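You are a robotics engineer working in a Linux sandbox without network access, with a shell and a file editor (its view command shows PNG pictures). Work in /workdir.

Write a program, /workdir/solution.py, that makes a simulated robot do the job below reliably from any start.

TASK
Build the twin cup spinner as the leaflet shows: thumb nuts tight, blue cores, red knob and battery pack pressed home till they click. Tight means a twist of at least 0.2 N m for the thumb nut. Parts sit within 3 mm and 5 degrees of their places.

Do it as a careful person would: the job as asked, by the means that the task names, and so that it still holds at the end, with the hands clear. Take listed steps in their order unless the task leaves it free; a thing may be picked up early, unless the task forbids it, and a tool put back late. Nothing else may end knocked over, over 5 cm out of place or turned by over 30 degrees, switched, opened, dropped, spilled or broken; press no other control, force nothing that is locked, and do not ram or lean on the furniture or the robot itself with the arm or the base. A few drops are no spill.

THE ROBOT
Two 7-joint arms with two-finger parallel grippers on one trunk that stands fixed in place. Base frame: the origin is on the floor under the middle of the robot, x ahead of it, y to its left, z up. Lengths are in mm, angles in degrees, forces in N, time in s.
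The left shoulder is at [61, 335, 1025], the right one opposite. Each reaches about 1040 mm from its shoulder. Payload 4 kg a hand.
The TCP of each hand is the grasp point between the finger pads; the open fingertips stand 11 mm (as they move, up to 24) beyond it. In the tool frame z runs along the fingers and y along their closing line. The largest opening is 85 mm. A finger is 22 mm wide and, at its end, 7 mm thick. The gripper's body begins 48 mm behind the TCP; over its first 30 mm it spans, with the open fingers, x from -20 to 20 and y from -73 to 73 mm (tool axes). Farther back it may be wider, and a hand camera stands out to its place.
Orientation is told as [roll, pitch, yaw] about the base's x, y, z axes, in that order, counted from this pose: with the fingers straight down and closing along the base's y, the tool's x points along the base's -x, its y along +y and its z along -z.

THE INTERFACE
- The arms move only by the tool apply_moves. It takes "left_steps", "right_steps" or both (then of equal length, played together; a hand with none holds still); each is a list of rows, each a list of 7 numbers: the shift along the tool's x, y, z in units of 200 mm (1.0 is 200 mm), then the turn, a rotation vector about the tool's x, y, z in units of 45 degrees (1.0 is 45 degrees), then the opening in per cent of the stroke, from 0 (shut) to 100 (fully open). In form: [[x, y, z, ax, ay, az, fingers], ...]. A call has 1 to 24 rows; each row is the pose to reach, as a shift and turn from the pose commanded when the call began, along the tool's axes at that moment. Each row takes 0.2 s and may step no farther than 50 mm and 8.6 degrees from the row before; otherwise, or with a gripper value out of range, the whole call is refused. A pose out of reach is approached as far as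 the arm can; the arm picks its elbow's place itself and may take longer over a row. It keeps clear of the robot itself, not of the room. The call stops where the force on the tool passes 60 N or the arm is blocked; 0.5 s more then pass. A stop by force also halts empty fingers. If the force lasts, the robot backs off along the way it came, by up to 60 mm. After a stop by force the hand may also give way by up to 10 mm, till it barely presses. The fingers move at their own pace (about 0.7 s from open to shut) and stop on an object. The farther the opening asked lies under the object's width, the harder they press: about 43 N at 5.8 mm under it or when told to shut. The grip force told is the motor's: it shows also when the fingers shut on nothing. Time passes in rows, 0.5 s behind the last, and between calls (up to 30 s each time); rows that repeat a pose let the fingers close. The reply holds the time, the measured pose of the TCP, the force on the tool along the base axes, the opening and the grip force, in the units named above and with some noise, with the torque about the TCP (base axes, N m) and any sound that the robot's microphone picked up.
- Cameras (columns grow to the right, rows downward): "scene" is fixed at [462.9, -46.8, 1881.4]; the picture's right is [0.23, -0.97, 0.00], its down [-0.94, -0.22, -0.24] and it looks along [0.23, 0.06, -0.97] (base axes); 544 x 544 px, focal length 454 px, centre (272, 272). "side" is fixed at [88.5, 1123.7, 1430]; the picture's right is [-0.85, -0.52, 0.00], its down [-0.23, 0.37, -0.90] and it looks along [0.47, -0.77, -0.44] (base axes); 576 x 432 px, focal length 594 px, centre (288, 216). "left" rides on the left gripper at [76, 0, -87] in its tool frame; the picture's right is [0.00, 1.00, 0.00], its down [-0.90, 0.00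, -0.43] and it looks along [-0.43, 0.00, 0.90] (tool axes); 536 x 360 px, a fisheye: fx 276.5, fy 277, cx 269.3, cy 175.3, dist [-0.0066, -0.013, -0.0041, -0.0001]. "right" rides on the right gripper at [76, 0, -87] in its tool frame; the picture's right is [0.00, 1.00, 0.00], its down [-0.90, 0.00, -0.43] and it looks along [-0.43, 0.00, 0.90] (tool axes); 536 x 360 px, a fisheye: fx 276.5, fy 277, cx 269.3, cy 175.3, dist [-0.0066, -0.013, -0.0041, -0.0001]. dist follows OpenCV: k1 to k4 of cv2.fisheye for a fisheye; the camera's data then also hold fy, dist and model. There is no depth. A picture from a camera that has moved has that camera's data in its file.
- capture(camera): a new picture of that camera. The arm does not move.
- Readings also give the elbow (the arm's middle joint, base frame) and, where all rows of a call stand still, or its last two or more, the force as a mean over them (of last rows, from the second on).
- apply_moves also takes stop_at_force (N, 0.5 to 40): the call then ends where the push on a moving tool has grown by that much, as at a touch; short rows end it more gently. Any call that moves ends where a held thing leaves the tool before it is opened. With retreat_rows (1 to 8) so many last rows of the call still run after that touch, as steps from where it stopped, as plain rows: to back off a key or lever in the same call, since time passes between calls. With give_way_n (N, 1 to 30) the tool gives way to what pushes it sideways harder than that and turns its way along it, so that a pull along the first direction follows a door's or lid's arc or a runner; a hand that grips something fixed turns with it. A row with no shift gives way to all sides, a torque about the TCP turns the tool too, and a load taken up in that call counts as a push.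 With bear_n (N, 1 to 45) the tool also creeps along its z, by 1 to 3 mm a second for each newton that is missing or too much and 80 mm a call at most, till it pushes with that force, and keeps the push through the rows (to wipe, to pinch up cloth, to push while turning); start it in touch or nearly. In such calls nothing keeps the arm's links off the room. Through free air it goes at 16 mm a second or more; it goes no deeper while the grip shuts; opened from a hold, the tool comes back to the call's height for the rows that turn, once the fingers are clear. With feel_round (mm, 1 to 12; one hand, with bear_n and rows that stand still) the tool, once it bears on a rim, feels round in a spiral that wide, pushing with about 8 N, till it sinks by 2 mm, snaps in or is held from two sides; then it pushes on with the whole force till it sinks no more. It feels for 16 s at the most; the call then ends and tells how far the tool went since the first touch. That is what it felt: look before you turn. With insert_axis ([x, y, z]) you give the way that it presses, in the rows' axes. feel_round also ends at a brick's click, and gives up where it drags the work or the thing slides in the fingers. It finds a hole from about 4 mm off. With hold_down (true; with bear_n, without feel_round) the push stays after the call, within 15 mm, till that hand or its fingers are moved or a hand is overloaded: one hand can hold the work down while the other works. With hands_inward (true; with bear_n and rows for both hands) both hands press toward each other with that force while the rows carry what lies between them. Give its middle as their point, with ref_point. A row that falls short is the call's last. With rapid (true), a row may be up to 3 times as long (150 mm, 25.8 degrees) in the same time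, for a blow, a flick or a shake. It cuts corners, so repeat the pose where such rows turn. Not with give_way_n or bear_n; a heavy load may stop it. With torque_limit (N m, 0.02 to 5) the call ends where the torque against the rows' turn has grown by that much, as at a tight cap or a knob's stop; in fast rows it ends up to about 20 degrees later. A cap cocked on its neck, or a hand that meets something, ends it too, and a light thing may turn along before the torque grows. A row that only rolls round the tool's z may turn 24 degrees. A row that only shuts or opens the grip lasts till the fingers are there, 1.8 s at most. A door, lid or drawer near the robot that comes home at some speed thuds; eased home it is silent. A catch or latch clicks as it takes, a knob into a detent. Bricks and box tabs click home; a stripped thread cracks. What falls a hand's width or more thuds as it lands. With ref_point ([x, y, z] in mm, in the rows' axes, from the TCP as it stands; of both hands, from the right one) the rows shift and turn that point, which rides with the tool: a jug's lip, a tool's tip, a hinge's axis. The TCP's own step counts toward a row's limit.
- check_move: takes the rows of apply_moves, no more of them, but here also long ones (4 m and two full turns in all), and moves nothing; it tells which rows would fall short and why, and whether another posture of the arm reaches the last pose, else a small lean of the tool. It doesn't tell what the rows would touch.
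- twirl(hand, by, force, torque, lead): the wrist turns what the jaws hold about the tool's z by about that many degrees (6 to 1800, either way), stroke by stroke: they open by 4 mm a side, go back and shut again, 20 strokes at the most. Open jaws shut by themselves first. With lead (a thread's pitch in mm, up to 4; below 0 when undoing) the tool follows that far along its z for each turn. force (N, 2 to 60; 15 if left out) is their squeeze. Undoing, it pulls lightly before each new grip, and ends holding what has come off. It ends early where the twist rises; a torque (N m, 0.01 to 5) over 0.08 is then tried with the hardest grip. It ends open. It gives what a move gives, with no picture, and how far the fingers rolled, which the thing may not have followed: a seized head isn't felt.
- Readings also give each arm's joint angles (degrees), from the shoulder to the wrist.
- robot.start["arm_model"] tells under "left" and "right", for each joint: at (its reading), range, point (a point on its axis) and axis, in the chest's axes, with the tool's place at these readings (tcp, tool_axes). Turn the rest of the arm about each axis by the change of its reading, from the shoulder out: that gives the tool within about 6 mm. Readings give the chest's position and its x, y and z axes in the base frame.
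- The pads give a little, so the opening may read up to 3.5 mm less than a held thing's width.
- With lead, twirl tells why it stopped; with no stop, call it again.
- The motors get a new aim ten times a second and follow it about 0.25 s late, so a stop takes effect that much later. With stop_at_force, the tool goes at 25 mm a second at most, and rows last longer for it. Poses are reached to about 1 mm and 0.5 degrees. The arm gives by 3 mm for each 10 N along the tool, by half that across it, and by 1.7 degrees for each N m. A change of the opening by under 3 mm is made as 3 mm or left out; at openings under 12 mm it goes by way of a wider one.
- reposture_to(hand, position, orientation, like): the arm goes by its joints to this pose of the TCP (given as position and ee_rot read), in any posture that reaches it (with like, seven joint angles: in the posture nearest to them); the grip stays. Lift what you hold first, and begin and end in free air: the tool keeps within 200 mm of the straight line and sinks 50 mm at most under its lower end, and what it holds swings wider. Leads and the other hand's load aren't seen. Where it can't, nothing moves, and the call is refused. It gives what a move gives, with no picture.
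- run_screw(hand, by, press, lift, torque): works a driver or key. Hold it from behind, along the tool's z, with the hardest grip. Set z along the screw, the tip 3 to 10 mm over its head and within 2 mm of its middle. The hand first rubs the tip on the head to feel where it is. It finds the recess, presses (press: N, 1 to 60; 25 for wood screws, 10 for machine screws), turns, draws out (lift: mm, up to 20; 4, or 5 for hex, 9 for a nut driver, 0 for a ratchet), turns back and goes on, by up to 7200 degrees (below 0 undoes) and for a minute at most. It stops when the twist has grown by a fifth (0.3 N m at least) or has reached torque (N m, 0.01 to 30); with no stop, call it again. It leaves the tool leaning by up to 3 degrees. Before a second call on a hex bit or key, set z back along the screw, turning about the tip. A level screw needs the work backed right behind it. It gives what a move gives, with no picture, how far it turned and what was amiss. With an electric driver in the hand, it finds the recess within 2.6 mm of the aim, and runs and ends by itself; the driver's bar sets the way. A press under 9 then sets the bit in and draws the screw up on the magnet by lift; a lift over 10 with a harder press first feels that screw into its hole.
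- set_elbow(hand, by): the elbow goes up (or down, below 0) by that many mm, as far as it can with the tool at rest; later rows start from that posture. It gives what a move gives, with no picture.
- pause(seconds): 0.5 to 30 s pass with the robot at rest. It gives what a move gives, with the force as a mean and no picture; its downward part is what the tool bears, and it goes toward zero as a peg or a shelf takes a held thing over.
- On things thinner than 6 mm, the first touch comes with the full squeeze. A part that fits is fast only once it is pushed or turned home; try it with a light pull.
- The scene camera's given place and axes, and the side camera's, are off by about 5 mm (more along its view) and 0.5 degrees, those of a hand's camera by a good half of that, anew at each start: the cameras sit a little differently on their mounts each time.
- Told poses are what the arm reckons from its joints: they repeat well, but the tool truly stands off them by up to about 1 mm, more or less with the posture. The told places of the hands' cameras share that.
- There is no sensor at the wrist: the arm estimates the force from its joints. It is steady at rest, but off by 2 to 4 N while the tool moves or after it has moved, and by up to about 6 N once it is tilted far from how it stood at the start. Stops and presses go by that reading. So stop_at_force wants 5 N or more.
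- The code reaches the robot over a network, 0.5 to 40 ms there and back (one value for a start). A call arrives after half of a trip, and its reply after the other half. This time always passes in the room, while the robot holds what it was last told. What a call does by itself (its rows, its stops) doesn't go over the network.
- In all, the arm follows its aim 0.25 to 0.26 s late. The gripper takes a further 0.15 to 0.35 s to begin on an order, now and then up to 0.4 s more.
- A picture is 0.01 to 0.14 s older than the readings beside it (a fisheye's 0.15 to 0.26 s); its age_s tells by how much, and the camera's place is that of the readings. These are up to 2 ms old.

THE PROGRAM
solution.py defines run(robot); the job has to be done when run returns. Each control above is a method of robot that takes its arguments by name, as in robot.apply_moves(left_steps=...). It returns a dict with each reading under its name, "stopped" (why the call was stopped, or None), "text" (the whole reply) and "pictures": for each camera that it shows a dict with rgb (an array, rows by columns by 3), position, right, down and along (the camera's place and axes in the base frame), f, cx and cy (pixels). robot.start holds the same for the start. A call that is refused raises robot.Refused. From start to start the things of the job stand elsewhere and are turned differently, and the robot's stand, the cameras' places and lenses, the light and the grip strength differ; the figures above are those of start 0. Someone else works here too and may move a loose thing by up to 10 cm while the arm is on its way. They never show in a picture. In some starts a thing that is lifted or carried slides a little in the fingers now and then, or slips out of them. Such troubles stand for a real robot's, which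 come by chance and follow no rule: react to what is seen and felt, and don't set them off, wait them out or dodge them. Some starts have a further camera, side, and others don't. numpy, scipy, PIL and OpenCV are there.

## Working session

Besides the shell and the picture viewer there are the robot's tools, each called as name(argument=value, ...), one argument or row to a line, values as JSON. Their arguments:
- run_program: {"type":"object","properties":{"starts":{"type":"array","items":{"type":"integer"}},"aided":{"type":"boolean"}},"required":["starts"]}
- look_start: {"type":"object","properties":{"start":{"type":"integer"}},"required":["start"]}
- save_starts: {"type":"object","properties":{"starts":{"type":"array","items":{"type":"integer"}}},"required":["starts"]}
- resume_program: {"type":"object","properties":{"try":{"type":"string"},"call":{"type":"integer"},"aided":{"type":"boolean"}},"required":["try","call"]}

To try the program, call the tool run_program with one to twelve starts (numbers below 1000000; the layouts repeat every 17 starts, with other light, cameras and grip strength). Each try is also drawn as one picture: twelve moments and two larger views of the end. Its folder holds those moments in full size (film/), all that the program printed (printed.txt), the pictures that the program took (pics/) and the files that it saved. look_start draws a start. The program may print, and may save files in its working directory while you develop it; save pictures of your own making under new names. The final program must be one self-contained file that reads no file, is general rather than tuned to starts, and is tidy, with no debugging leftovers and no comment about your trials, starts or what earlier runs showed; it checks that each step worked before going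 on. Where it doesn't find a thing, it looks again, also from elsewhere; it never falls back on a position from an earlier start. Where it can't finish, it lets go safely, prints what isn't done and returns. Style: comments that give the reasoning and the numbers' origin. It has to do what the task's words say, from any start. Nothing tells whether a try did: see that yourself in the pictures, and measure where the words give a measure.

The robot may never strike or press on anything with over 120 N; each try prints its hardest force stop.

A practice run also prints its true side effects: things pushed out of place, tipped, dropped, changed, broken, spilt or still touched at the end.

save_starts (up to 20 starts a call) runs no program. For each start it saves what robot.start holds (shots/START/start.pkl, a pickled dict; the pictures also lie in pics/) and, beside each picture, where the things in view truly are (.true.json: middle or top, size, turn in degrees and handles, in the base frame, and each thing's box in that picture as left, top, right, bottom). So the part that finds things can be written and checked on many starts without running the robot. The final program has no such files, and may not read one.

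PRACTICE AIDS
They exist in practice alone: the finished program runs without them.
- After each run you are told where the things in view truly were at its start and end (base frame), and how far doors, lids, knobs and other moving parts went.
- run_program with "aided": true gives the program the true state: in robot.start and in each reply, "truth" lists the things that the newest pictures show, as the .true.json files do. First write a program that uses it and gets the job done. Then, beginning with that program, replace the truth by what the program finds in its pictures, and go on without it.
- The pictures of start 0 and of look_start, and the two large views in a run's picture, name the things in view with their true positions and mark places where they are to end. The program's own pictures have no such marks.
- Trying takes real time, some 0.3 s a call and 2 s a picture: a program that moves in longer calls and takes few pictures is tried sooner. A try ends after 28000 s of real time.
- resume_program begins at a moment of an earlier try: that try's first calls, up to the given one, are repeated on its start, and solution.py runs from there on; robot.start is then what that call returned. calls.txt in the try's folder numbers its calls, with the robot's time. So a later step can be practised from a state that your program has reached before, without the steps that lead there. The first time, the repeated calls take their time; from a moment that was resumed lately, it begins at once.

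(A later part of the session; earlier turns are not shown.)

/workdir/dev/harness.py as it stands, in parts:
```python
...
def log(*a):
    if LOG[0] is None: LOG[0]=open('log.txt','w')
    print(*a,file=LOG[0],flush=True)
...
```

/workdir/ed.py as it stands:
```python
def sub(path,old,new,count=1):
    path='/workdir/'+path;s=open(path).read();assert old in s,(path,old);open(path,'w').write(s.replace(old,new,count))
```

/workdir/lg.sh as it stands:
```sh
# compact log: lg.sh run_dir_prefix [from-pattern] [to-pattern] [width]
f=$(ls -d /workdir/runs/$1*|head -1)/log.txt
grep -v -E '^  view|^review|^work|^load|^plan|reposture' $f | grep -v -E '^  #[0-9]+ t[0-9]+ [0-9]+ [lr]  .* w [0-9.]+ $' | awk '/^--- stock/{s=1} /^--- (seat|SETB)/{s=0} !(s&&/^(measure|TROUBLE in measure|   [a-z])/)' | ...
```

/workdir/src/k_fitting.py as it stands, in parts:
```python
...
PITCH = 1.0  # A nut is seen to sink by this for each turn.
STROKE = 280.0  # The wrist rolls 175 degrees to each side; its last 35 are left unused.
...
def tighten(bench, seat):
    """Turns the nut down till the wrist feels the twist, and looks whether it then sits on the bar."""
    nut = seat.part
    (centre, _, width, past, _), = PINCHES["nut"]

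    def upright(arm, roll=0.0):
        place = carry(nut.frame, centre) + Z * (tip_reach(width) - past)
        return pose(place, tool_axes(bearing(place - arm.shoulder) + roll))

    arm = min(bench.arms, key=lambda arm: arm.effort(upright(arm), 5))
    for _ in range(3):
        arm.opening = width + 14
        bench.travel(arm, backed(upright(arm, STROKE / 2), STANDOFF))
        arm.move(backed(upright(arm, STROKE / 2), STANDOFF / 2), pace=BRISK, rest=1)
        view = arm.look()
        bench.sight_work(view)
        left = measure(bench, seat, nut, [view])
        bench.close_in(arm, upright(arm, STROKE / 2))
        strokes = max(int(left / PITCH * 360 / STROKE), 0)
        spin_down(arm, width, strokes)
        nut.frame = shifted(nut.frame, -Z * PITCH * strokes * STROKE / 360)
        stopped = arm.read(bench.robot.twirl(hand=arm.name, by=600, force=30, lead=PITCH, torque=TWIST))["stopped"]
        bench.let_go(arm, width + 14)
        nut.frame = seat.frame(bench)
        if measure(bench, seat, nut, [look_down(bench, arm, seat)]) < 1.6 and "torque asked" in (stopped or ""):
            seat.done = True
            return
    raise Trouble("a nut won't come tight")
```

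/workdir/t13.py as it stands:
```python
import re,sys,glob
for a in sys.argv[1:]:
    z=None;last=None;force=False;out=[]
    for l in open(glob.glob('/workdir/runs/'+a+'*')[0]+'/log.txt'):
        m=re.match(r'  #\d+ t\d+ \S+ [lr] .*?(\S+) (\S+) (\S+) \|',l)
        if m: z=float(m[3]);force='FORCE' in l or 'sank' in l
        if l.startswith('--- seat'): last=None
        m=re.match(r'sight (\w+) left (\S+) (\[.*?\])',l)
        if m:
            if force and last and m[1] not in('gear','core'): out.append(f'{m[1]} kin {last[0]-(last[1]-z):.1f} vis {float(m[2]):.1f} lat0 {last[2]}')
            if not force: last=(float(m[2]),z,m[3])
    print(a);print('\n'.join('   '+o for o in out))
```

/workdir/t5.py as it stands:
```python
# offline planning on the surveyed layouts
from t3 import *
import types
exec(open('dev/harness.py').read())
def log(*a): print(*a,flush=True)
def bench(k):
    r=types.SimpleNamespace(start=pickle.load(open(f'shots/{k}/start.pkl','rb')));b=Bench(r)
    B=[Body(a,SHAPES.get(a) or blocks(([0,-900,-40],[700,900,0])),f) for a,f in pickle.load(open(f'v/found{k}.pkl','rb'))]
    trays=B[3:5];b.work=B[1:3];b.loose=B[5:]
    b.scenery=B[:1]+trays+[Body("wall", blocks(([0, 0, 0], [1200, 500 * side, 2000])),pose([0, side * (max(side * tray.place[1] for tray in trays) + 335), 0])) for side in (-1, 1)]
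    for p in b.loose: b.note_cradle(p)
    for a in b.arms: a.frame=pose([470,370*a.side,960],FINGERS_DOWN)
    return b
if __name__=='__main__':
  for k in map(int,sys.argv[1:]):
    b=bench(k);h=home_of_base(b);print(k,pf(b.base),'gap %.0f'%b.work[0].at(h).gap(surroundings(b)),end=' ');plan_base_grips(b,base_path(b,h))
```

```bash
cd /workdir && cp -r src bak/src_033 && python3 t13.py 033_start19 033_start21 033_start23; cat > tw.sh <<'EOF'
for f in /workdir/runs/$1*/log.txt; do grep -H -B1 -A1 " twirl " $f | sed 's/by=600 force=30 lead=1.0 torque=0.35//; s/.workdir.runs.//; s/.log.txt//' | awk '/twirl/{t=$0; getline n; print substr(p,1,24), "->", t, n} {p=$0}' | sed 's/  */ /g; s/the twist at the wrist rose to the torque asked for/TORQUE/; s/ [0-9]*_start[0-9]*[-:]//g' | cut -c1-250; done
EOF
sh tw.sh 033; grep -E "SETBACK|TROUBLE|out of reach|REFUSED" runs/033*/log.txt | grep -v "in measure" | cut -c1-200
```

```text
033_start19
   pan kin 4.5 vis 4.5 lat0 [-0.78  0.07  0.  ]
   pan kin -0.4 vis -0.7 lat0 [-0.78  0.07  0.  ]
   pan kin -0.0 vis 0.2 lat0 [ 0.01 -0.5   0.  ]
   block kin 65.9 vis 65.8 lat0 [-0.03  0.23  0.  ]
   block kin -0.7 vis -0.5 lat0 [-0.03  0.23  0.  ]
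   block kin -0.7 vis -0.5 lat0 [-0.03  0.23  0.  ]
   block kin -0.1 vis 0.0 lat0 [-0.32  0.41 -0.  ]
   arbor kin 0.7 vis 0.2 lat0 [0.42 0.23 0.04]
   bar kin 9.2 vis 9.0 lat0 [ 0.2  -0.76  0.  ]
   bar kin 0.6 vis 0.4 lat0 [0.33 0.09 0.  ]
   bar kin 0.2 vis -0.2 lat0 [-0.95  0.22  0.  ]
   nut kin 6.0 vis 5.8 lat0 [ 0.92 -0.12 -0.  ]
   nut kin 6.4 vis 6.2 lat0 [0.08 0.48 0.  ]
   nut kin 5.1 vis 5.7 lat0 [-0.74  0.38  0.  ]
   nut kin 6.0 vis 6.0 lat0 [-0.49  0.07  0.  ]
   battery kin 5.3 vis 4.7 lat0 [-0.91  0.44  0.  ]
   motor kin 11.3 vis 10.8 lat0 [0.25 0.22 0.  ]
   motor kin -0.9 vis -0.3 lat0 [0.25 0.22 0.  ]
   motor kin -0.9 vis -0.2 lat0 [0.25 0.22 0.  ]
   guard kin 0.2 vis 0.0 lat0 [0.21 0.1  0.  ]
033_start21
   pan kin -0.8 vis -0.4 lat0 [-0.38 -0.08  0.  ]
   pan kin 0.5 vis 0.5 lat0 [0.08 0.03 0.  ]
   block kin 68.0 vis 68.5 lat0 [-0.76  0.02  0.  ]
   block kin -0.3 vis -0.2 lat0 [ 0.08 -0.49  0.  ]
   block kin 0.4 vis 0.2 lat0 [-0.23  0.68  0.  ]
   arbor kin -0.4 vis -0.1 lat0 [ 0.42 -0.03 -0.01]
   bar kin 0.8 vis 0.6 lat0 [ 0.95 -0.06 -0.  ]
   bar kin 8.3 vis 7.7 lat0 [-0.02 -0.13  0.  ]
   bar kin 0.0 vis -0.5 lat0 [-0.02 -0.13  0.  ]
   nut kin 5.9 vis 6.5 lat0 [ 0.57 -0.33  0.  ]
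   nut kin 6.3 vis 6.7 lat0 [-0.26  0.6  -0.  ]
   nut kin 6.5 vis 6.7 lat0 [-0.34  1.05 -0.  ]
   nut kin 15.3 vis 15.5 lat0 [ 0.27 -0.08 -0.  ]
   nut kin 4.9 vis 6.0 lat0 [ 0.18 -0.08  0.  ]
   battery kin 5.0 vis 4.9 lat0 [-0.58  0.01 -0.  ]
   motor kin 12.0 vis 12.1 lat0 [ 0.44 -0.08  0.  ]
   motor kin 0.1 vis 0.2 lat0 [-0.17  0.49  0.  ]
   knob kin 0.8 vis 0.8 lat0 [ 0.07 -0.94 -0.  ]
   guard kin 0.0 vis 0.1 lat0 [-0.46 -0.87  0.  ]
033_start23
   pan kin 1.0 vis 0.2 lat0 [-0.49  0.35  0.  ]
   block kin 82.2 vis 85.3 lat0 [-0.85  0.42  0.  ]
   block kin -0.1 vis 0.0 lat0 [ 0.03 -0.06 -0.  ]
   block kin 67.5 vis 67.6 lat0 [-0.2  -0.66  0.  ]
   block kin -0.1 vis -0.1 lat0 [-0.08 -0.09  0.  ]
   arbor kin 0.4 vis 0.9 lat0 [0.15 0.89 0.33]
   arbor kin 1.2 vis 0.8 lat0 [-0.53  0.29  0.05]
   bar kin 2.9 vis 2.8 lat0 [-0.06  0.21 -0.  ]
   bar kin -0.2 vis -0.1 lat0 [-0.06  0.21 -0.  ]
   bar kin -0.3 vis -0.1 lat0 [-0.06  0.21 -0.  ]
   bar kin -0.2 vis -0.5 lat0 [-0.64  1.28  0.  ]
   nut kin 17.3 vis 16.2 lat0 [ 0.77 -0.45  0.  ]
   nut kin 7.3 vis 5.7 lat0 [ 0.77 -0.45  0.  ]
   nut kin 8.8 vis 7.0 lat0 [-0.56 -0.61 -0.  ]
   nut kin 6.6 vis 6.4 lat0 [-0.26 -0.02  0.  ]
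   motor kin 11.1 vis 11.4 lat0 [0.36 0.24 0.  ]
   motor kin 0.1 vis 0.6 lat0 [0.36 0.24 0.  ]
   motor kin -0.4 vis 0.1 lat0 [0.36 0.24 0.  ]
   knob kin 1.4 vis 1.1 lat0 [-1.2   0.35  0.  ]
   guard kin 17.3 vis 17.8 lat0 [ 1.18 -0.3   0.  ]
   guard kin -0.8 vis -0.3 lat0 [ 1.18 -0.3   0.  ]
   guard kin -0.8 vis -0.4 lat0 [ 1.18 -0.3   0.  ]
033_start19- #277 t508 -> #278 t527 twirl l 672.9 33.2 852.8 | 0.0 0.4 122.4 F -1.1 -0.2 1.5 w 38.0 J 29.9 61.8 14.3 40.0 -13.0 78.9 37.1 TORQUE >> ['fingers rolled: 216.0', 'strokes: 3']
033_start19- #321 t649 -> #322 t668 twirl r 522.3 30.3 851.9 | 0.0 -0.1 160.4 F -0.9 1.1 0.6 w 39.3 J 29.8 48.6 -16.0 70.5 13.4 62.7 -66.4 TORQUE >> ['fingers rolled: 247.0', 'strokes: 3']
033_start19- #364 t793 -> #365 t812 twirl r 674.4 -47.7 852.6 | 0.1 0.1 176.1 F -0.1 1.8 0.5 w 38.0 J 20.2 62.0 -14.7 40.6 13.3 78.4 -33.9 TORQUE >> ['fingers rolled: 215.0', 'strokes: 3']
033_start19- #409 t935 -> #410 t955 twirl l 522.5 -49.4 851.7 | 0.2 0.2 68.1 F -1.0 -1.8 3.6 w 39.3 J 44.7 49.0 11.5 67.8 -9.9 64.2 79.1 TORQUE >> ['fingers rolled: 247.0', 'strokes: 3']
033_start21- #311 t570 -> #312 t589 twirl l 679.5 20.9 853.5 | 0.0 0.1 101.7 F 0.0 -0.1 -0.8 w 39.2 J 29.9 64.6 14.2 33.5 -13.0 82.7 56.3 TORQUE >> ['fingers rolled: 226.0', 'strokes: 3']
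033_start21- #355 t707 -> #356 t729 twirl l 527.2 23.6 852.7 | 0.1 -0.3 21.8 F -0.4 -0.6 -3.1 w 38.5 J 27.4 44.6 -10.8 77.7 9.3 58.5 118.2 TORQUE >> ['fingers rolled: 307.0', 'strokes: 3']
033_start21- #402 t874 -> #403 t940 twirl r 677.1 -59.1 848.2 | -0.6 0.3 141.7 F 0.1 0.6 -1.0 w 38.2 J 24.3 60.2 2.4 43.8 -2.2 75.4 -60.9 >> ['fingers rolled: 547.0', 'strokes: 7']
033_start21- #412 t954 -> #413 t1001 twirl r 676.6 -59.4 851.2 | -0.3 -0.7 -167.6 F 0.4 1.0 -1.8 w 38.5 J 22.7 61.4 -2.2 40.7 1.5 78.5 -11.7 TORQUE >> ['fingers rolled: 499.0', 'strokes: 5']
033_start21- #462 t1152 -> #463 t1215 twirl l 525.6 -56.1 847.9 | -0.1 -0.2 -2.9 F -0.4 -1.8 0.0 w 38.5 J 27.8 52.7 -25.8 65.6 22.4 66.1 129.4 >> ['fingers rolled: 522.0', 'strokes: 7']
033_start21- #472 t1231 -> #473 t1244 twirl l 525.8 -57.3 851.5 | 0.1 0.0 -89.7 F -0.3 -2.2 -0.8 w 38.5 J 55.2 52.5 33.7 66.7 -28.2 68.5 -112.4 TORQUE >> ['fingers rolled: 2.0', 'strokes: 2']
033_start23- #283 t555 -> #284 t588 twirl l 678.3 21.8 850.3 | -0.1 -0.1 136.0 F 1.2 -1.0 -0.7 w 38.7 J 31.5 64.9 20.1 34.2 -18.2 82.7 23.8 TORQUE >> ['fingers rolled: 303.0', 'strokes: 4']
033_start23- #328 t724 -> #329 t793 twirl l 526.4 24.1 850.6 | 0.0 0.0 34.3 F -0.6 -2.1 -0.5 w 38.7 J 19.6 46.8 -25.3 77.6 21.0 60.2 97.3 >> ['fingers rolled: 600.0', 'strokes: 9']
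033_start23- #338 t808 -> #339 t841 twirl l 525.6 24.4 851.6 | 0.0 0.1 130.7 F 0.6 -1.2 -0.5 w 38.7 J 29.3 44.1 -7.0 78.4 5.8 57.8 11.9 TORQUE >> ['fingers rolled: 310.0', 'strokes: 4']
033_start23- #385 t993 -> #386 t1061 twirl r 676.3 -58.2 850.5 | -0.2 0.5 -105.0 F -0.3 2.3 -1.7 w 39.7 J 21.4 60.9 -6.4 42.3 5.2 76.9 49.2 >> ['fingers rolled: 600.0', 'strokes: 7']
033_start23- #394 t1071 -> #395 t1085 twirl r 676.8 -58.6 851.6 | 0.1 0.3 -52.3 F 0.6 -0.5 -1.8 w 38.7 J 19.0 61.7 -14.8 41.6 13.0 77.8 98.8 TORQUE >> ['fingers rolled: 30.0', 'strokes: 2']
033_start23- #438 t1213 -> #439 t1258 twirl l 525.0 -55.6 851.7 | -0.1 -0.4 26.3 F 0.1 -2.2 -1.2 w 39.7 J 26.4 53.1 -29.5 65.6 25.7 67.2 98.2 >> ['fingers rolled: 600.0', 'strokes: 5']
033_start23- #448 t1274 -> #449 t1308 twirl l 524.9 -56.3 851.1 | -0.2 0.3 66.2 F 0.5 -1.3 -0.9 w 38.7 J 28.6 52.0 -23.7 65.7 20.0 65.8 61.7 TORQUE >> ['fingers rolled: 323.0', 'strokes: 4']
runs/033_start21/log.txt:TROUBLE in fit_part a move was stopped: stopped in row 5 (right hand): the held thing left the tool; the commanded pose is now the measured one
runs/033_start21/log.txt:--- SETBACK a move was stopped: stopped in row 5 (right hand): the held thing left the tool; the commanded pose is now the measured one @ build fit_part travel rise move drive
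```

View /workdir/runs/033_start23/film.png

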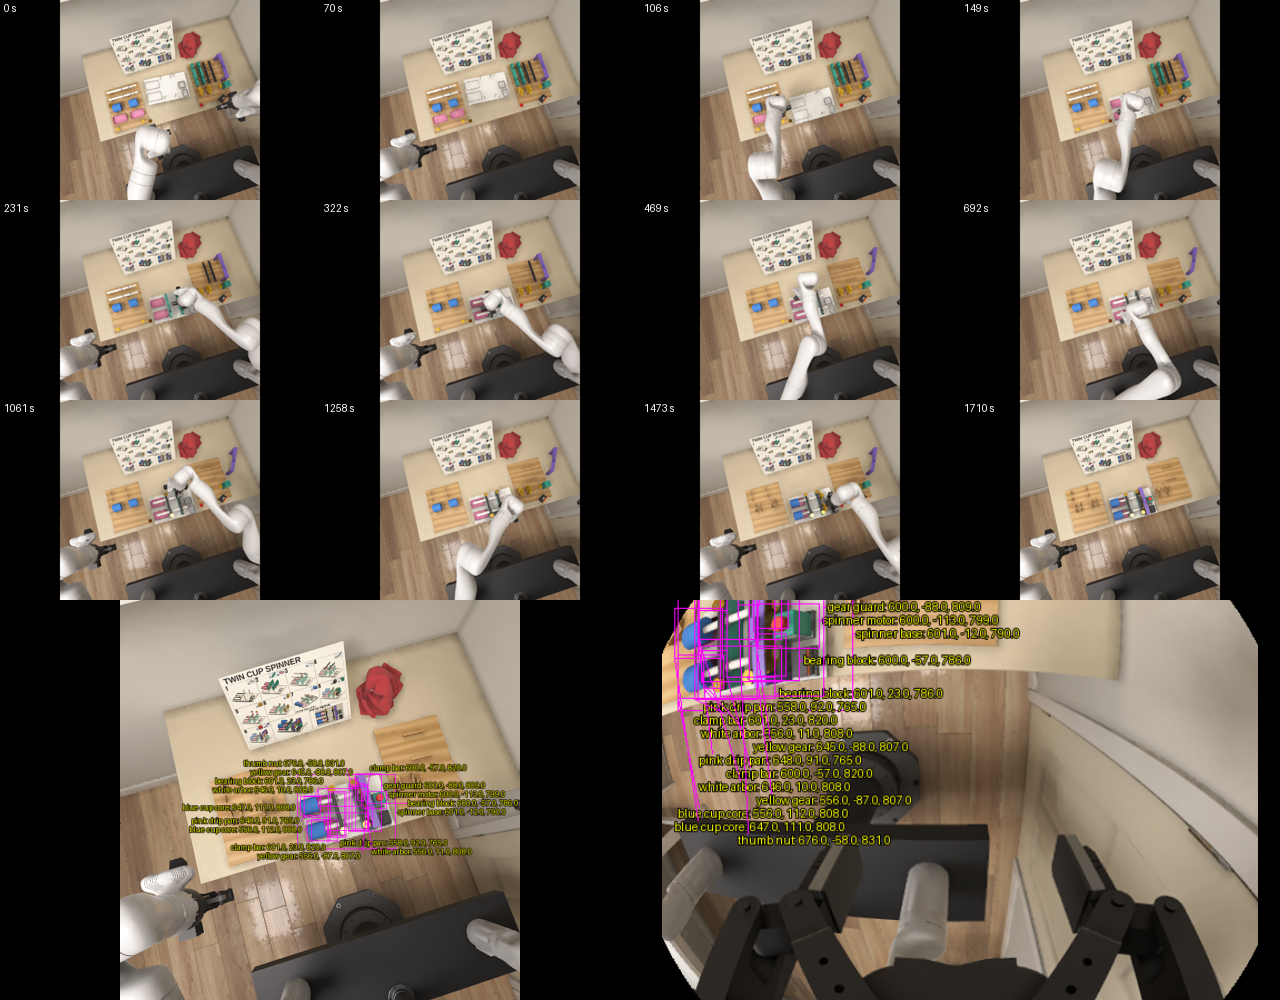

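```bash
cd /workdir && p(){ awk -v a=$2 -v b=$3 '/^  #/{n=substr($1,2)+0} n>=a&&n<=b' runs/$1/log.txt | grep -v -E "^  view|^work" | sed 's/by=600 force=30 lead=1.0 torque=0.35//; s/  */ /g' | cut -c1-170; echo; }; p 033_start21 382 418; p 033_start23 310 343; p 033_start21 440 477 | tail -32
```

```text
 #382 t771 14 l 440.3 399.5 1175.2 | -0.1 0.0 180.0 F -0.7 -2.9 0.1 w 85.3 
 #383 t776 23 r 676.9 -58.8 891.7 | -0.1 0.2 -15.8 F 0.3 1.5 -1.2 w 39.6 
 #384 t777 3 r 678.0 -59.2 876.0 | -0.1 0.2 -15.9 F 0.1 0.7 -1.8 w 39.6 
measure nut left 6.23 [-0.13 0.01 0. ] [-0.04 -0.02 -0. ] 0.76/89
 #386 t779 3 r stop=10 676.5 -58.7 857.4 | 0.0 -0.5 -15.9 F 0.5 1.5 -1.8 w 39.6 
 #387 t785 14 r 676.6 -59.0 857.1 | -0.5 -0.3 63.9 F 1.2 -1.5 1.4 w 25.9 
 #388 t791 14 r 676.7 -59.2 857.4 | 0.2 -0.4 -15.6 F 1.0 0.9 -0.4 w 33.8 
 #389 t797 14 r 676.3 -59.4 856.3 | -0.3 -0.2 63.8 F 0.2 -0.9 1.5 w 25.6 
 #390 t803 14 r 676.0 -58.2 856.9 | 0.3 -0.3 -15.9 F 0.6 0.5 -1.4 w 34.9 
 #391 t809 14 r 676.5 -59.0 855.2 | -0.3 0.0 63.6 F 3.5 -0.9 -0.3 w 25.2 
 #392 t815 14 r 675.9 -58.2 855.7 | 0.2 -0.3 -15.7 F 0.8 0.5 -1.7 w 34.6 
 #393 t821 14 r 676.7 -58.4 854.5 | -0.4 -0.4 63.7 F 4.2 0.9 -1.3 w 25.2 
 #394 t826 14 r 676.2 -58.7 854.9 | 0.2 -0.3 -15.8 F -0.3 0.7 -1.2 w 34.9 
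 #395 t832 14 r 676.2 -59.5 853.6 | -0.3 -0.4 63.6 F 3.5 -0.9 -0.4 w 25.9 
 #396 t838 14 r 676.5 -58.9 854.8 | 0.3 -0.3 -15.8 F 0.0 0.9 -2.3 w 35.3 
 #397 t844 14 r 676.3 -59.8 852.8 | -0.4 0.0 63.5 F 1.2 -3.8 -1.0 w 25.6 
 #398 t850 14 r 676.2 -58.2 853.4 | 0.3 -0.4 -15.8 F 0.8 0.3 -1.7 w 34.9 
 #399 t856 14 r 676.5 -59.4 852.4 | -0.3 -0.1 63.6 F 1.2 -2.0 1.6 w 25.2 
 #400 t863 14 r 675.8 -58.1 852.4 | 0.3 -0.3 -15.6 F 0.1 1.2 -1.4 w 34.6 
 #401 t868 14 r 676.7 -58.6 851.6 | -0.4 -0.2 64.2 F 2.7 -1.3 0.5 w 25.9 
 #402 t874 14 r 676.5 -58.5 851.5 | 0.2 -0.2 -15.7 F 0.2 1.0 -1.9 w 33.8 
 #403 t940 twirl r 677.1 -59.1 848.2 | -0.6 0.3 141.7 F 0.1 0.6 -1.0 w 38.2 J 24.3 60.2 2.4 43.8 -2.2 75.4 -60.9 
 >> ['fingers rolled: 547.0', 'strokes: 7']
 #404 t941 1 r 677.1 -59.1 848.1 | -0.6 0.3 141.7 F 0.1 0.5 -1.0 w 38.2 
 #405 t942 4 r 677.0 -59.1 883.9 | -0.6 0.3 141.7 F 0.1 0.9 -1.8 w 38.2 
 #406 t944 3 r 677.1 -59.2 889.8 | -0.7 0.3 141.7 F 0.5 1.1 -1.8 w 85.3 
measure nut left 0.02 [ 0.01 -0. 0. ] [-0. 0.03 -0. ] 0.68/90
 #408 t950 24 r 677.1 -59.6 889.8 | 0.0 -0.1 -31.3 F -0.6 1.4 -1.8 w 39.2 
 #409 t951 3 r 676.8 -59.6 890.2 | -0.3 0.0 -15.9 F -0.5 1.3 -1.7 w 39.2 
 #410 t952 3 r 677.5 -58.9 869.1 | 0.0 -0.1 -15.8 F 0.5 1.7 -0.9 w 39.2 
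measure nut left 0.03 [-0.05 -0.05 0. ] [ 0.06 -0.01 0. ] 0.73/90
 #412 t954 3 r stop=10 677.0 -58.9 852.2 | 0.1 -0.2 -15.9 F -0.3 0.8 -1.0 w 39.2 
 #413 t1001 twirl r 676.6 -59.4 851.2 | -0.3 -0.7 -167.6 F 0.4 1.0 -1.8 w 38.5 J 22.7 61.4 -2.2 40.7 1.5 78.5 -11.7 the twist at the wrist rose to the torque asked for
 >> ['fingers rolled: 499.0', 'strokes: 5']
 #414 t1002 1 r 676.6 -59.4 851.2 | -0.3 -0.7 -167.6 F 0.4 0.9 -1.7 w 38.5 
 #415 t1003 4 r 676.9 -59.4 886.7 | -0.3 -0.6 -167.6 F 0.7 0.7 -1.9 w 38.5 
 #416 t1004 3 r 677.6 -58.9 889.2 | -0.3 -0.6 -167.6 F 0.8 1.5 -2.0 w 85.3 
measure nut left 0.02 [ 0.02 -0.17 -0. ] [-0.01 -0. 0. ] 0.74/90
=== STATE 10 call 417 t 1004 real 1912
--- seat 11 nut
plan nut right cost 5.8 w 25.3 open 30/33 at [-0.57 -0.48 7.7 ] | lean 21 roll -21 far 657 | lean 30 roll -101 far 458 1.2s
 #418 t1009 9 r 530.1 254.7 895.6 | -19.0 9.7 157.2 F 0.3 0.9 -1.8 w 85.3 
review nut [550.86 267.98 746.04] y-72.2 t43.1 moved [ 1.32 -1.01 0.51] [-0.52 0.2 -0.08] 0.86/92 0.3s

 #310 t638 3 l 526.3 24.1 874.6 | -0.1 0.0 -73.9 F 1.7 -0.9 0.2 w 39.7 
measure nut left 6.24 [ 0.16 -0.19 0. ] [-0.02 0.04 -0. ] 0.77/91
 #312 t640 3 l stop=10 525.7 24.3 857.0 | -0.2 0.0 -73.9 F 0.7 -0.8 0.2 w 39.7 
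 #313 t645 14 l 526.0 23.8 856.6 | 0.0 0.0 6.0 F 1.5 -2.9 2.7 w 25.3 
 #314 t650 14 l 525.7 24.4 855.9 | 0.1 0.1 -73.3 F 2.1 -0.9 1.1 w 34.6 
 #315 t655 14 l 526.1 23.8 855.0 | 0.0 -0.3 6.1 F 2.7 -4.3 0.2 w 25.3 
 #316 t661 14 l 525.6 24.0 855.5 | 0.2 0.2 -73.5 F 1.0 -1.0 -0.8 w 34.6 
 #317 t666 14 l 526.1 23.8 854.5 | 0.0 -0.1 6.2 F 3.5 -2.5 0.2 w 25.6 
 #318 t671 14 l 525.8 24.1 854.6 | 0.3 0.1 -73.5 F 1.8 -1.0 0.6 w 34.9 
 #319 t676 14 l 526.5 24.0 853.6 | 0.0 -0.1 6.2 F 3.0 -2.1 1.9 w 25.9 
 #320 t681 14 l 525.7 24.2 853.7 | 0.0 0.1 -73.5 F 1.5 -0.7 0.2 w 33.9 
 #321 t686 14 l 526.2 23.8 853.1 | 0.0 -0.3 5.9 F 3.5 -2.0 0.9 w 25.3 
 #322 t692 14 l 525.6 23.9 853.1 | 0.2 -0.1 -73.3 F 2.0 -2.2 -0.3 w 34.6 
 #323 t697 14 l 525.9 23.8 852.2 | -0.1 -0.3 6.0 F 1.3 -3.5 0.4 w 25.3 
 #324 t702 14 l 526.0 24.7 852.7 | 0.2 0.0 -73.7 F 0.8 -1.3 0.6 w 34.6 
 #325 t708 14 l 526.0 23.9 851.1 | 0.2 -0.4 5.9 F 2.6 -0.8 1.0 w 25.6 
 #326 t713 14 l 525.8 23.7 851.7 | 0.3 0.1 -73.5 F 1.5 -0.2 2.0 w 34.9 
 #327 t718 14 l 525.1 23.6 850.9 | 0.1 -0.1 6.2 F -0.9 -2.8 1.8 w 25.3 
 #328 t724 14 l 525.6 24.0 851.0 | 0.3 0.0 -73.3 F 0.0 -1.3 1.2 w 34.9 
 #329 t793 twirl l 526.4 24.1 850.6 | 0.0 0.0 34.3 F -0.6 -2.1 -0.5 w 38.7 J 19.6 46.8 -25.3 77.6 21.0 60.2 97.3 
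 >> ['fingers rolled: 600.0', 'strokes: 9']
 #330 t793 1 l 526.4 24.1 850.7 | 0.0 0.0 34.3 F -0.7 -2.0 -0.6 w 38.7 
 #331 t795 4 l 525.8 24.0 886.2 | -0.1 0.0 34.3 F 0.6 -1.8 -0.2 w 38.7 
 #332 t796 3 l 526.0 23.9 889.7 | -0.1 0.0 34.3 F 1.2 -1.2 -0.2 w 85.1 
measure nut left 0.01 [0.14 0.02 0. ] [ 0.01 0.04 -0. ] 0.75/90
 #334 t802 24 l 526.3 24.0 889.0 | -0.1 0.1 -142.4 F 0.8 -2.0 0.4 w 39.0 
 #335 t805 10 l 526.7 23.4 890.2 | -0.2 0.2 -74.0 F -0.6 -2.7 0.5 w 39.0 
 #336 t806 3 l 525.8 23.9 868.3 | 0.1 0.0 -74.0 F 1.9 -1.2 0.1 w 39.0 
measure nut left 0.04 [0.13 0.24 0. ] [-0.05 -0.04 0. ] 0.77/90
 #338 t808 3 l stop=10 526.2 24.7 850.3 | 0.1 0.0 -73.5 F 0.2 -0.5 0.6 w 39.0 
 #339 t841 twirl l 525.6 24.4 851.6 | 0.0 0.1 130.7 F 0.6 -1.2 -0.5 w 38.7 J 29.3 44.1 -7.0 78.4 5.8 57.8 11.9 the twist at the wrist rose to the torque asked for
 >> ['fingers rolled: 310.0', 'strokes: 4']
 #340 t842 1 l 525.6 24.4 851.6 | 0.0 0.1 130.7 F 0.5 -1.3 -0.6 w 38.7 
 #341 t843 4 l 525.5 24.9 886.7 | 0.0 0.1 130.7 F 2.3 -0.5 0.9 w 38.7 
 #342 t845 3 l 525.9 24.7 889.1 | 0.0 0.2 130.7 F 1.8 -1.1 0.3 w 84.8 
measure nut left 0.00 [-0.03 0.32 0. ] [-0.06 0.05 0. ] 0.68/89
=== STATE 9 call 343 t 845 real 1661
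--- seat 10 nut
plan nut left cost 3.1 w 25.3 open 39/33 at [ 0.09 -0.24 7.52] | lean 10 roll -93 far 693 | lean 10 roll -71 far 698 3.2s
plan nut right cost 3.3 w 25.3 open 39/33 at [0.51 0.09 7.59] | lean 19 roll 97 far 632 | lean 20 roll 119 far 686 7.6s

 #453 t1103 14 l 526.0 -55.7 853.2 | 0.0 0.2 -0.5 F -2.0 1.6 0.3 w 25.2 
 #454 t1108 14 l 525.8 -57.3 854.8 | 0.0 -0.2 -80.0 F -1.2 -2.9 -0.7 w 34.6 
 #455 t1114 14 l 525.8 -55.6 852.4 | 0.0 0.3 -0.4 F -2.8 1.1 -1.1 w 25.2 
 #456 t1120 14 l 526.2 -57.1 854.1 | 0.0 -0.2 -80.0 F -1.1 -2.7 -1.0 w 34.6 
 #457 t1125 14 l 526.0 -55.6 851.7 | 0.0 0.2 -0.3 F -1.5 1.1 -0.1 w 25.2 
 #458 t1131 14 l 526.0 -56.9 852.6 | 0.0 -0.2 -80.1 F -1.4 -1.9 -0.3 w 34.6 
 #459 t1136 14 l 526.0 -55.6 850.6 | -0.1 0.3 -0.4 F -4.1 1.3 -0.3 w 25.2 
 #460 t1142 14 l 525.9 -57.4 852.3 | 0.0 -0.2 -80.0 F 0.5 -0.3 -0.8 w 34.6 
 #461 t1147 14 l 526.0 -55.5 850.1 | 0.0 0.0 0.0 F -0.9 -0.2 -0.5 w 25.2 
 #462 t1152 14 l 525.9 -57.1 850.8 | 0.0 -0.3 -80.2 F -0.8 -2.1 0.1 w 34.6 
 #463 t1215 twirl l 525.6 -56.1 847.9 | -0.1 -0.2 -2.9 F -0.4 -1.8 0.0 w 38.5 J 27.8 52.7 -25.8 65.6 22.4 66.1 129.4 
 >> ['fingers rolled: 522.0', 'strokes: 7']
 #464 t1215 1 l 525.6 -56.1 848.0 | -0.1 -0.2 -2.9 F -0.3 -1.6 0.0 w 38.5 
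 #465 t1217 4 l 525.2 -56.1 883.6 | -0.2 -0.3 -2.9 F 0.5 -2.0 -1.5 w 38.5 
 #466 t1218 3 l 524.7 -55.7 890.0 | -0.1 -0.3 -2.9 F 0.9 -2.3 -0.7 w 85.0 
measure nut left 0.01 [-0.24 -0.18 0. ] [ 0.05 -0.03 -0. ] 0.73/89
 #468 t1224 24 l 526.0 -56.7 889.8 | 0.3 0.0 -179.4 F -0.4 -2.4 -0.5 w 40.0 
 #469 t1228 14 l 525.6 -55.9 889.7 | -0.2 0.2 -80.1 F -0.3 -1.8 -1.0 w 39.6 
 #470 t1229 3 l 525.3 -56.3 869.5 | -0.2 0.2 -80.2 F 2.0 -1.7 0.0 w 39.6 
measure nut left -0.00 [-0.35 -0.19 0. ] [ 0.02 -0.06 0. ] 0.71/88
 #472 t1231 3 l stop=10 526.2 -57.3 851.7 | 0.1 -0.3 -80.2 F 1.1 -2.3 0.7 w 39.6 
 #473 t1244 twirl l 525.8 -57.3 851.5 | 0.1 0.0 -89.7 F -0.3 -2.2 -0.8 w 38.5 J 55.2 52.5 33.7 66.7 -28.2 68.5 -112.4 the twist at the wrist rose to the torque asked for
 >> ['fingers rolled: 2.0', 'strokes: 2']
 #474 t1244 1 l 525.8 -57.3 851.5 | 0.1 0.0 -89.7 F -0.3 -2.1 -0.8 w 38.5 
 #475 t1246 4 l 525.2 -57.3 887.0 | 0.2 0.0 -89.6 F 0.9 -3.7 0.1 w 38.5 
 #476 t1247 3 l 525.3 -57.2 889.3 | 0.1 0.0 -89.6 F 0.7 -3.4 0.3 w 85.0 
measure nut left 0.00 [-0.18 -0.11 0. ] [ 0.02 -0.03 0. ] 0.77/90
=== STATE 11 call 477 t 1247 real 2432
--- seat 12 gear
plan gear right cost -0.8 w 62.5 open 76/70 at [ 8.5 0. -6. ] | lean 0 roll 90 far 585 | lean 0 roll 89 far 646 0.5s
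plan gear right cost -0.7 w 62.5 open 76/70 at [ 8.5 0. -6. ] | lean 0 roll 90 far 577 | lean 0 roll 89 far 646 0.4s
```

```bash
cd /workdir && for r in 033_start19 033_start21 033_start23; do echo $r; awk '/^--- seat/{k=$4} /^sight/{s=$0} /feel_round/{f=$0; getline n; print k, "|", s, "|", f, n}' runs/$r/log.txt | sed 's/  */ /g; s/bear_n=9 feel_round=3//; s/the [a-z]* tool went since the first touch//; s/sight [a-z]* //' | cut -c1-260; done; sh lg.sh 033_start21 "seat 17" "seat 18" 170
```

```text
033_start19
pan | left 4.52 [-0.51 -0.92 0. ] [-0.06 0.23 -0.42] | #63 t125 1 l  642.9 53.2 786.9 | 0.1 0.0 -179.2 F 1.8 -0.4 4.2 w 2.7 stopped in row 1 (left hand): it sank and bears again, or is held from two sides; the commanded pose is now the measured one >> [': [-0.
block | left 65.77 [ 0.15 0.18 -0. ] [-0.17 0.07 -0.12] | #108 t186 1 r  596.1 31.4 817.1 | -0.4 7.2 -179.1 F -2.2 0.3 0.9 w 14.1 stopped in row 1 (right hand): it sank and bears again, or is held from two sides; the commanded pose is now the measured one >> [
bar | left 8.99 [ 0.05 -0.07 -0. ] [-0.09 0. -0.08] | #196 t322 1 r  599.1 31.6 843.9 | 0.1 0.3 179.4 F -1.3 1.1 6.3 w 14.1 >> [': [0.1, -0.6, -0.7]']
motor | left 10.77 [0.51 0.02 0. ] [ 0.41 -0.29 -0.17] | #592 t1277 1 r  599.7 -121.3 826.0 | 0.1 -10.5 90.4 F -1.8 2.0 1.5 w 42.0 stopped in row 1 (right hand): it sank and bears again, or is held from two sides; the commanded pose is now the measured one >> 
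033_start21
block | left 68.52 [-0.3 0.69 -0. ] [-0.05 -0.06 0.2 ] | #142 t242 1 r  600.5 22.2 815.8 | -0.5 5.2 178.3 F 3.3 4.3 8.2 w 14.0 >> [': [-2.0, -1.1, -0.6]']
bar | left 7.71 [-0.56 0.19 0. ] [ 0.36 -0.03 0.08] | #264 t426 1 r  577.7 -55.9 842.6 | 0.8 -0.8 179.0 F -0.4 0.1 0.4 w 14.0 stopped in row 1 (right hand): it sank and bears again, or is held from two sides; the commanded pose is now the measured one >> [': [
nut | left 15.54 [ 0.29 0.06 -0. ] [-0.17 -0.07 -0. ] | #434 t1046 1 r  522.3 -67.3 857.9 | -0.7 -31.4 79.4 F -2.3 -5.1 5.4 w 25.2 >> [': [-0.3, 0.0, -1.9]']
motor | left 12.05 [ 0.56 -0.37 0. ] [-0.05 -0.29 -0.16] | #621 t1469 1 r  599.6 -130.1 826.0 | 0.0 -10.1 88.1 F -4.1 0.4 3.5 w 42.1 >> [': [0.7, 0.6, 0.0]']
033_start23
block | left 85.27 [ 3.43 -2.03 0. ] [ 0.04 -0.1 -0.04] | #105 t183 1 r  600.9 22.9 820.7 | 0.4 6.0 179.0 F 0.9 0.1 -1.3 w 14.1 >> [': [-1.0, -0.3, -65.0]']
block | left 67.58 [-0.17 0.09 0. ] [-0.01 -0.09 -0.04] | #129 t231 1 r  599.1 -57.4 816.0 | -0.3 5.5 -179.5 F 0.5 7.8 2.6 w 14.4 >> [': [-0.1, -0.7, -0.5]']
bar | left 2.83 [ 0.33 -0.03 -0. ] [-0.08 0.02 0.14] | #195 t336 1 r  576.3 24.0 842.5 | 0.7 0.8 179.7 F 0.8 1.0 -1.0 w 14.1 stopped in row 1 (right hand): it sank and bears again, or is held from two sides; the commanded pose is now the measured one >> [': [-
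nut | left 16.21 [-1.13 -1.02 0. ] [-0.08 0.22 0. ] | #255 t441 1 l  678.9 21.7 860.1 | -0.2 0.5 149.4 F 0.7 -0.6 1.2 w 25.9 stopped in row 1 (left hand): it sank and bears again, or is held from two sides; the commanded pose is now the measured one >> [': [1.
motor | left 11.44 [0.4 0.41 0. ] [ 0.13 -0.34 0.05] | #617 t1565 1 r  598.2 -130.9 827.0 | -0.7 -6.5 89.0 F -0.9 0.2 -2.9 w 41.9 stopped in row 1 (right hand): it sank and bears again, or is held from two sides; the commanded pose is now the measured one >> [
guard | left 17.78 [-0.97 0.94 0. ] [0.27 0.04 0.27] | #665 t1645 1 r  594.0 -87.5 872.8 | 0.4 15.0 179.5 F -0.1 1.8 -1.1 w 14.1 stopped in row 1 (right hand): it sank and bears again, or is held from two sides; the commanded pose is now the measured one >> ['
--- seat 17 motor
 #609 t1435 6 r stop=10 590.6 -454.8 818.1 | -0.1 -10.1 45.7 F 0.1 1.1 -1.1 w 56.2 
sight motor left 32.09 [ 0.92 0.89 -0. ] [-0.09 -0.11 -0.08]
sight motor left 25.84 [ 0.44 -0.08 0. ] [-0.04 -0.04 0.01]
 #619 t1450 12 r stop=8 598.7 -130.5 838.1 | 0.2 -10.1 88.7 F -0.6 0.4 -4.0 w 42.1 row 7: FORCE; 
measure motor left 12.05 [ 0.56 -0.37 0. ] [-0.05 -0.29 -0.16] 0.76/146
sight motor left 12.05 [ 0.56 -0.37 0. ] [-0.05 -0.29 -0.16]
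 #621 t1469 1 r bear_n=9 feel_round=3 599.6 -130.1 826.0 | 0.0 -10.1 88.1 F -4.1 0.4 3.5 w 42.1 
 >> ['the right tool went since the first touch: [0.7, 0.6, 0.0]']
measure motor left 0.14 [-0.17 0.49 0. ] [-0.13 -0.07 0.2 ] 0.75/121
sight motor left 0.14 [-0.17 0.49 0. ] [-0.13 -0.07 0.2 ]
 #623 t1471 4 r stop=8 599.9 -130.5 826.0 | 0.1 -10.1 88.7 F -2.5 2.2 -1.6 w 42.1 row 4: FORCE; 
measure motor left 0.25 [0.09 0.69 0. ] [-0.22 0.02 0.48] 0.75/121
sight motor left 0.25 [0.09 0.69 0. ] [-0.22 0.02 0.48]
measure motor left 0.02 [-0.11 0.82 0. ] [0.25 0.03 0.2 ] 0.77/172
=== STATE 17 call 628 t 1476 real 2907
--- seat 18 knob
```

```bash
cd /workdir && cat > e1.py <<'EOF'
from ed import sub
sub('src/k_fitting.py','''        strokes = max(int(left / PITCH * 360 / STROKE), 0)
''','''        # The last half turn is left to twirl, which feels the twist rise but may miss a nut that is seated already.
        strokes = max(int((left / PITCH * 360 - 150) / STROKE), 0)
''')
EOF
PYTHONPATH=. python3 e1.py; grep -n -B14 -A22 "SETBACK" runs/033_start21/log.txt | grep -v -E "view|work" | cut -c1-200 | head -40; grep -A25 "^survey" runs/033_start21/log.txt | sed -n 27,55p | cut -c1-150; ls runs/033_start21 | grep -v -E "^v[0-9]|^state"; ls runs/033_start21/film; du -sh runs; df -h /workdir | tail -1
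```

```text
159-plan block right cost 0.7 w 13.8 open 28/22 at [ 0.   -0.78 36.03] | lean 5 roll -0 far 689 | lean 5 roll -1 far 635 0.0s
160-plan block right cost 0.7 w 13.8 open 28/22 at [ 0.    0.78 36.03] | lean 5 roll -0 far 683 | lean 5 roll -1 far 635 0.0s
161-  #88 t152 12 l  440.1 400.2 1175.2 | -0.1 0.1 179.8 F -0.7 -1.2 1.7 w 85.3 
162-  #89 t155 12 r  758.6 -229.6 878.3 | 0.2 4.8 -179.9 F -0.2 0.2 0.3 w 85.3 
165-  #91 t158 4 r  758.8 -229.6 844.5 | -0.2 5.2 -180.0 F -0.7 1.0 -0.6 w 28.1 
168-  #93 t160 6 r stop=10 762.0 -229.6 807.9 | 0.1 4.8 179.6 F 0.4 0.8 -0.4 w 28.1 
169-  #94 t161 1 r  762.0 -229.6 808.2 | 0.1 4.8 179.6 F 0.3 0.8 -0.5 w 14.0 
170-  #95 t162 4 r  762.2 -229.2 823.1 | 0.1 4.8 179.6 F 0.3 0.5 -2.6 w 14.0 
171-  #96 t163 5 r  761.5 -229.3 907.4 | 0.1 4.8 179.6 F 1.2 1.1 0.0 w 0.0 stopped in row 5 (right hand): the held thing left the tool; the commanded pose is now the measured one
172-TROUBLE in fit_part a move was stopped: stopped in row 5 (right hand): the held thing left the tool; the commanded pose is now the measured one
173:--- SETBACK a move was stopped: stopped in row 5 (right hand): the held thing left the tool; the commanded pose is now the measured one @ build fit_part travel rise move drive
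174-  #98 t168 12 r  439.2 -399.7 1175.3 | 0.0 0.2 179.9 F -0.7 1.2 -0.8 w 0.0 
175-  #99 t168 reposture_to l  440.6 400.1 1174.9 | 0.0 0.1 -179.9 F -1.0 -1.4 0.5 w 85.3 
176-  #100 t169 reposture_to r  440.4 -400.4 1175.0 | 0.1 0.1 179.9 F -1.0 1.3 -0.9 w 0.0 
177---- stock
178-  #101 t172 9 l  683.8 479.3 934.1 | -0.1 24.9 179.7 F -2.0 -2.1 -1.3 w 85.3 
180-  #103 t173 5 l  685.6 299.2 936.0 | 0.0 25.0 179.8 F -1.0 -1.3 -0.2 w 85.3 
182-  #105 t175 5 l  685.8 119.9 935.1 | 0.1 25.0 180.0 F -0.8 -2.8 -1.6 w 85.3 
184-  #107 t176 5 l  534.8 119.7 934.8 | -0.1 24.9 -179.7 F -0.8 -1.2 -1.0 w 85.3 
186-  #109 t178 6 l  535.0 300.5 935.0 | 0.2 25.3 179.9 F -0.3 -5.6 -0.4 w 85.3 
188-  #111 t180 5 l  534.6 480.1 935.2 | 0.2 24.9 -179.6 F -0.5 -3.0 -1.7 w 85.3 
190-  #113 t182 7 l  439.9 398.8 1175.4 | -0.4 -0.1 179.9 F 0.0 -0.4 0.5 w 85.3 
191-  #114 t184 9 r  684.7 -369.1 934.4 | -0.1 24.7 179.8 F 0.1 0.9 -0.3 w 85.0 
193-  #116 t186 5 r  684.0 -195.5 934.7 | -0.1 25.1 -179.9 F 0.7 1.6 0.2 w 85.0 
195-  #118 t187 5 r  684.6 -19.6 935.3 | 0.0 25.0 -180.0 F 0.9 0.7 -0.3 w 85.0 
--
survey 3s base [603.14 -11.56 756.3 ] y-91.2 t0.0 
   core [725.3  213.12 791.3 ] y-88.5 t0.0 
   core [722.2  333.14 791.36] y-88.6 t0.0 
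   guard [ 765.25 -434.42  748.94] y-90.1 t0.0 
   block [ 763.51 -279.55  748.68] y-90.1 t0.0 
   motor [ 592.52 -453.21  748.47] y-134.1 t0.0 
   arbor [853.2  305.74 771.  ] y-88.6 t0.0 
   arbor [798.04 304.3  771.06] y-88.6 t0.0 
   gear [ 629.   -224.52  795.95] y-89.9 t0.0 
   gear [ 628.84 -289.53  795.98] y-90.1 t0.0 
   bar [ 763.56 -376.44  758.72] y-90.1 t0.0 
   bar [ 763.51 -329.46  758.96] y89.9 t0.0 
   battery [ 571.73 -354.27  748.51] y-90.3 t0.0 
   knob [ 561.86 -240.35  748.  ] y157.0 t0.0 
   nut [704.96 181.66 748.07] y67.8 t0.0 
   nut [551.49 269.6  745.98] y-72.3 t43.7 
   nut [654.1  490.37 740.13] y130.8 t0.0 
   nut [562.54 197.08 748.  ] y59.4 t0.0 
   block [ 764.17 -228.42  754.96] y-89.5 t10.9
=== STATE stock125 call 125 t 192 real 348
--- seat 2 block
plan block right cost 0.7 w 13.8 open 28/22 at [ 0.    0.78 36.03] | lean 5 roll -0 far 683 | lean 5 roll -1 far 635 0.0s
plan block right cost 0.8 w 13.8 open 28/22 at [ 0.    0.78 36.03] | lean 13 roll 1 far 678 | lean 5 roll -1 far 635 0.0s
  #126 t205 7 r  759.9 -280.4 878.9 | 0.0 4.9 179.7 F -0.5 0.5 -1.0 w 85.0 
  view 42 right
review block [ 763.35 -279.72  748.66] y-90.1 t0.0 moved [ 0.17 -0.16 -0.01] [0.   0.   0.02] 0.90/140 0.1s
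--
survey 0s base [602.56 -12.18 756.3 ] y-91.3 t0.0
calls.txt
film
film.png
log.txt
pics
printed.txt
solution.py
00_0s.png
01_39s.png
02_100s.png
03_144s.png
04_217s.png
05_323s.png
06_508s.png
07_729s.png
08_1001s.png
09_1215s.png
10_1420s.png
11_1598s.png
2.2G	runs
/dev/vda        252G  3.8G   78G   5% /
```

```bash
cd /workdir && cat t6.py; cat t8.py | head -30; ls; ls dev
```

```text
# dry run of the whole plan on the surveyed layouts
from t5 import *
import t5
QUIET=[True]
def dry(k):
    b=bench(k);vs,_=cached(k);b.clutter=find_clutter(vs,b.known);b.set_base(home_of_base(b));out=[f'== {k} home y {b.base[1,3]:.0f}']
    t5.log=lambda *a:None
    for s in leaflet():
        t=time.process_time();line=s.kind
        try:
            for _ in range(5):
                part,plan,final=next_carry(b,s);f=lambda g:'%.0f/%.0f'%(length(lean_and_roll(g)[0]),lean_and_roll(g)[1])
                line+=f' [{"" if final else part.kind+"->"+str(plan.goal[:3,3].round())} {plan.arm.name[0]} c{plan.cost:.1f} w{plan.width:.0f} {f(part.frame@plan.grip)} {f(plan.goal@plan.grip)}]'
                part.frame=plan.goal;plan.arm.frame=plan.goal@plan.grip
                if final: b.loose.remove(part);b.work.append(part);s.part=part;break
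        except Trouble as e:
            line+=' TROUBLE '+str(e);s.part=Body(s.kind,SHAPES[s.kind],s.frame(b));b.work.append(s.part)
        out.append(line+' %.0fs'%(time.process_time()-t))
    print(*[l for l in out if '-v' in sys.argv or '==' in l or '->' in l or 'TROUBLE' in l or max(map(float,re.findall(r' c(-?[0-9.]+)',l)))>5],sep='\n',flush=True)
import re
if __name__=='__main__':
    for k in sys.argv[1:]:
        if k!='-v': dry(int(k))
# plan view of a layout: t8.py k ...
from t5 import *
def plan_view(b,extra=(),s=1.0):
    im=np.full((int(520*s),int(1400*s),3),235,np.uint8)
    P=lambda p:np.int32(np.stack([(700-p[...,1])*s,(980-p[...,0])*s],-1))
    col=dict(tray=(120,170,200),plate=(255,255,255),cradle=(60,110,150),core=(220,90,40),pan=(180,100,230),guard=(200,60,140),block=(120,130,20),motor=(120,130,20),arbor=(200,200,200),gear=(30,200,230),nut=(30,170,200),bar=(30,30,30),battery=(70,70,70),knob=(30,30,220))
    for x in list(b.known)+list(extra):
        if x.kind=='table': cv2.line(im,(0,int((980-x.place[0])*s)),(im.shape[1],int((980-x.place[0])*s)),(0,0,0));continue
        if x.kind=='base': continue
        cv2.fillConvexPoly(im,cv2.convexHull(P(x.corners)),col.get(x.kind,(150,150,150)))
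    for p in b.clutter: cv2.circle(im,tuple(map(int,P(p))),1,(0,0,255),-1)
    for y in range(-600,601,100): cv2.putText(im,str(y),(int((700-y)*s)-12,im.shape[0]-4),0,.35,(0,0,0))
    for x in range(500,951,100): cv2.putText(im,str(x),(2,int((980-x)*s)),0,.35,(0,0,0))
    return im
if __name__=='__main__':
    ims=[]
    for k in map(int,sys.argv[1:]):
        b=bench(k);vs,_=cached(k);b.clutter=find_clutter(vs,b.known);im=plan_view(b,s=.6);cv2.putText(im,str(k),(40,20),0,.6,(0,0,0));ims.append(im)
    tile(ims,2)
all.sh
bak
build.py
c1.py
c2.py
crop.py
dev
dimfit.py
dims.py
dump.py
e1.py
e6
ed.py
ex
geo.py
k1.py
k2.py
k3.py
k4.py
k5.py
lg.sh
lib0.py
lib1.py
m1.pkl
m1.py
m2.py
m3.py
m4.py
m5.py
off.py
pics
q1.py
q2.py
rect.py
runs
sheet.py
shots
solution.py
src
start0
sv.py
sv2.py
t1.py
t10.py
t11.py
t12.py
t13.py
t2.py
t3.py
t4.py
t5.py
t6.py
t7.py
t8.py
t9.py
truth.py
tw.sh
v
base.py
harness.py
job.py
nut.py
nut2.py
survey.py
tr.py
```

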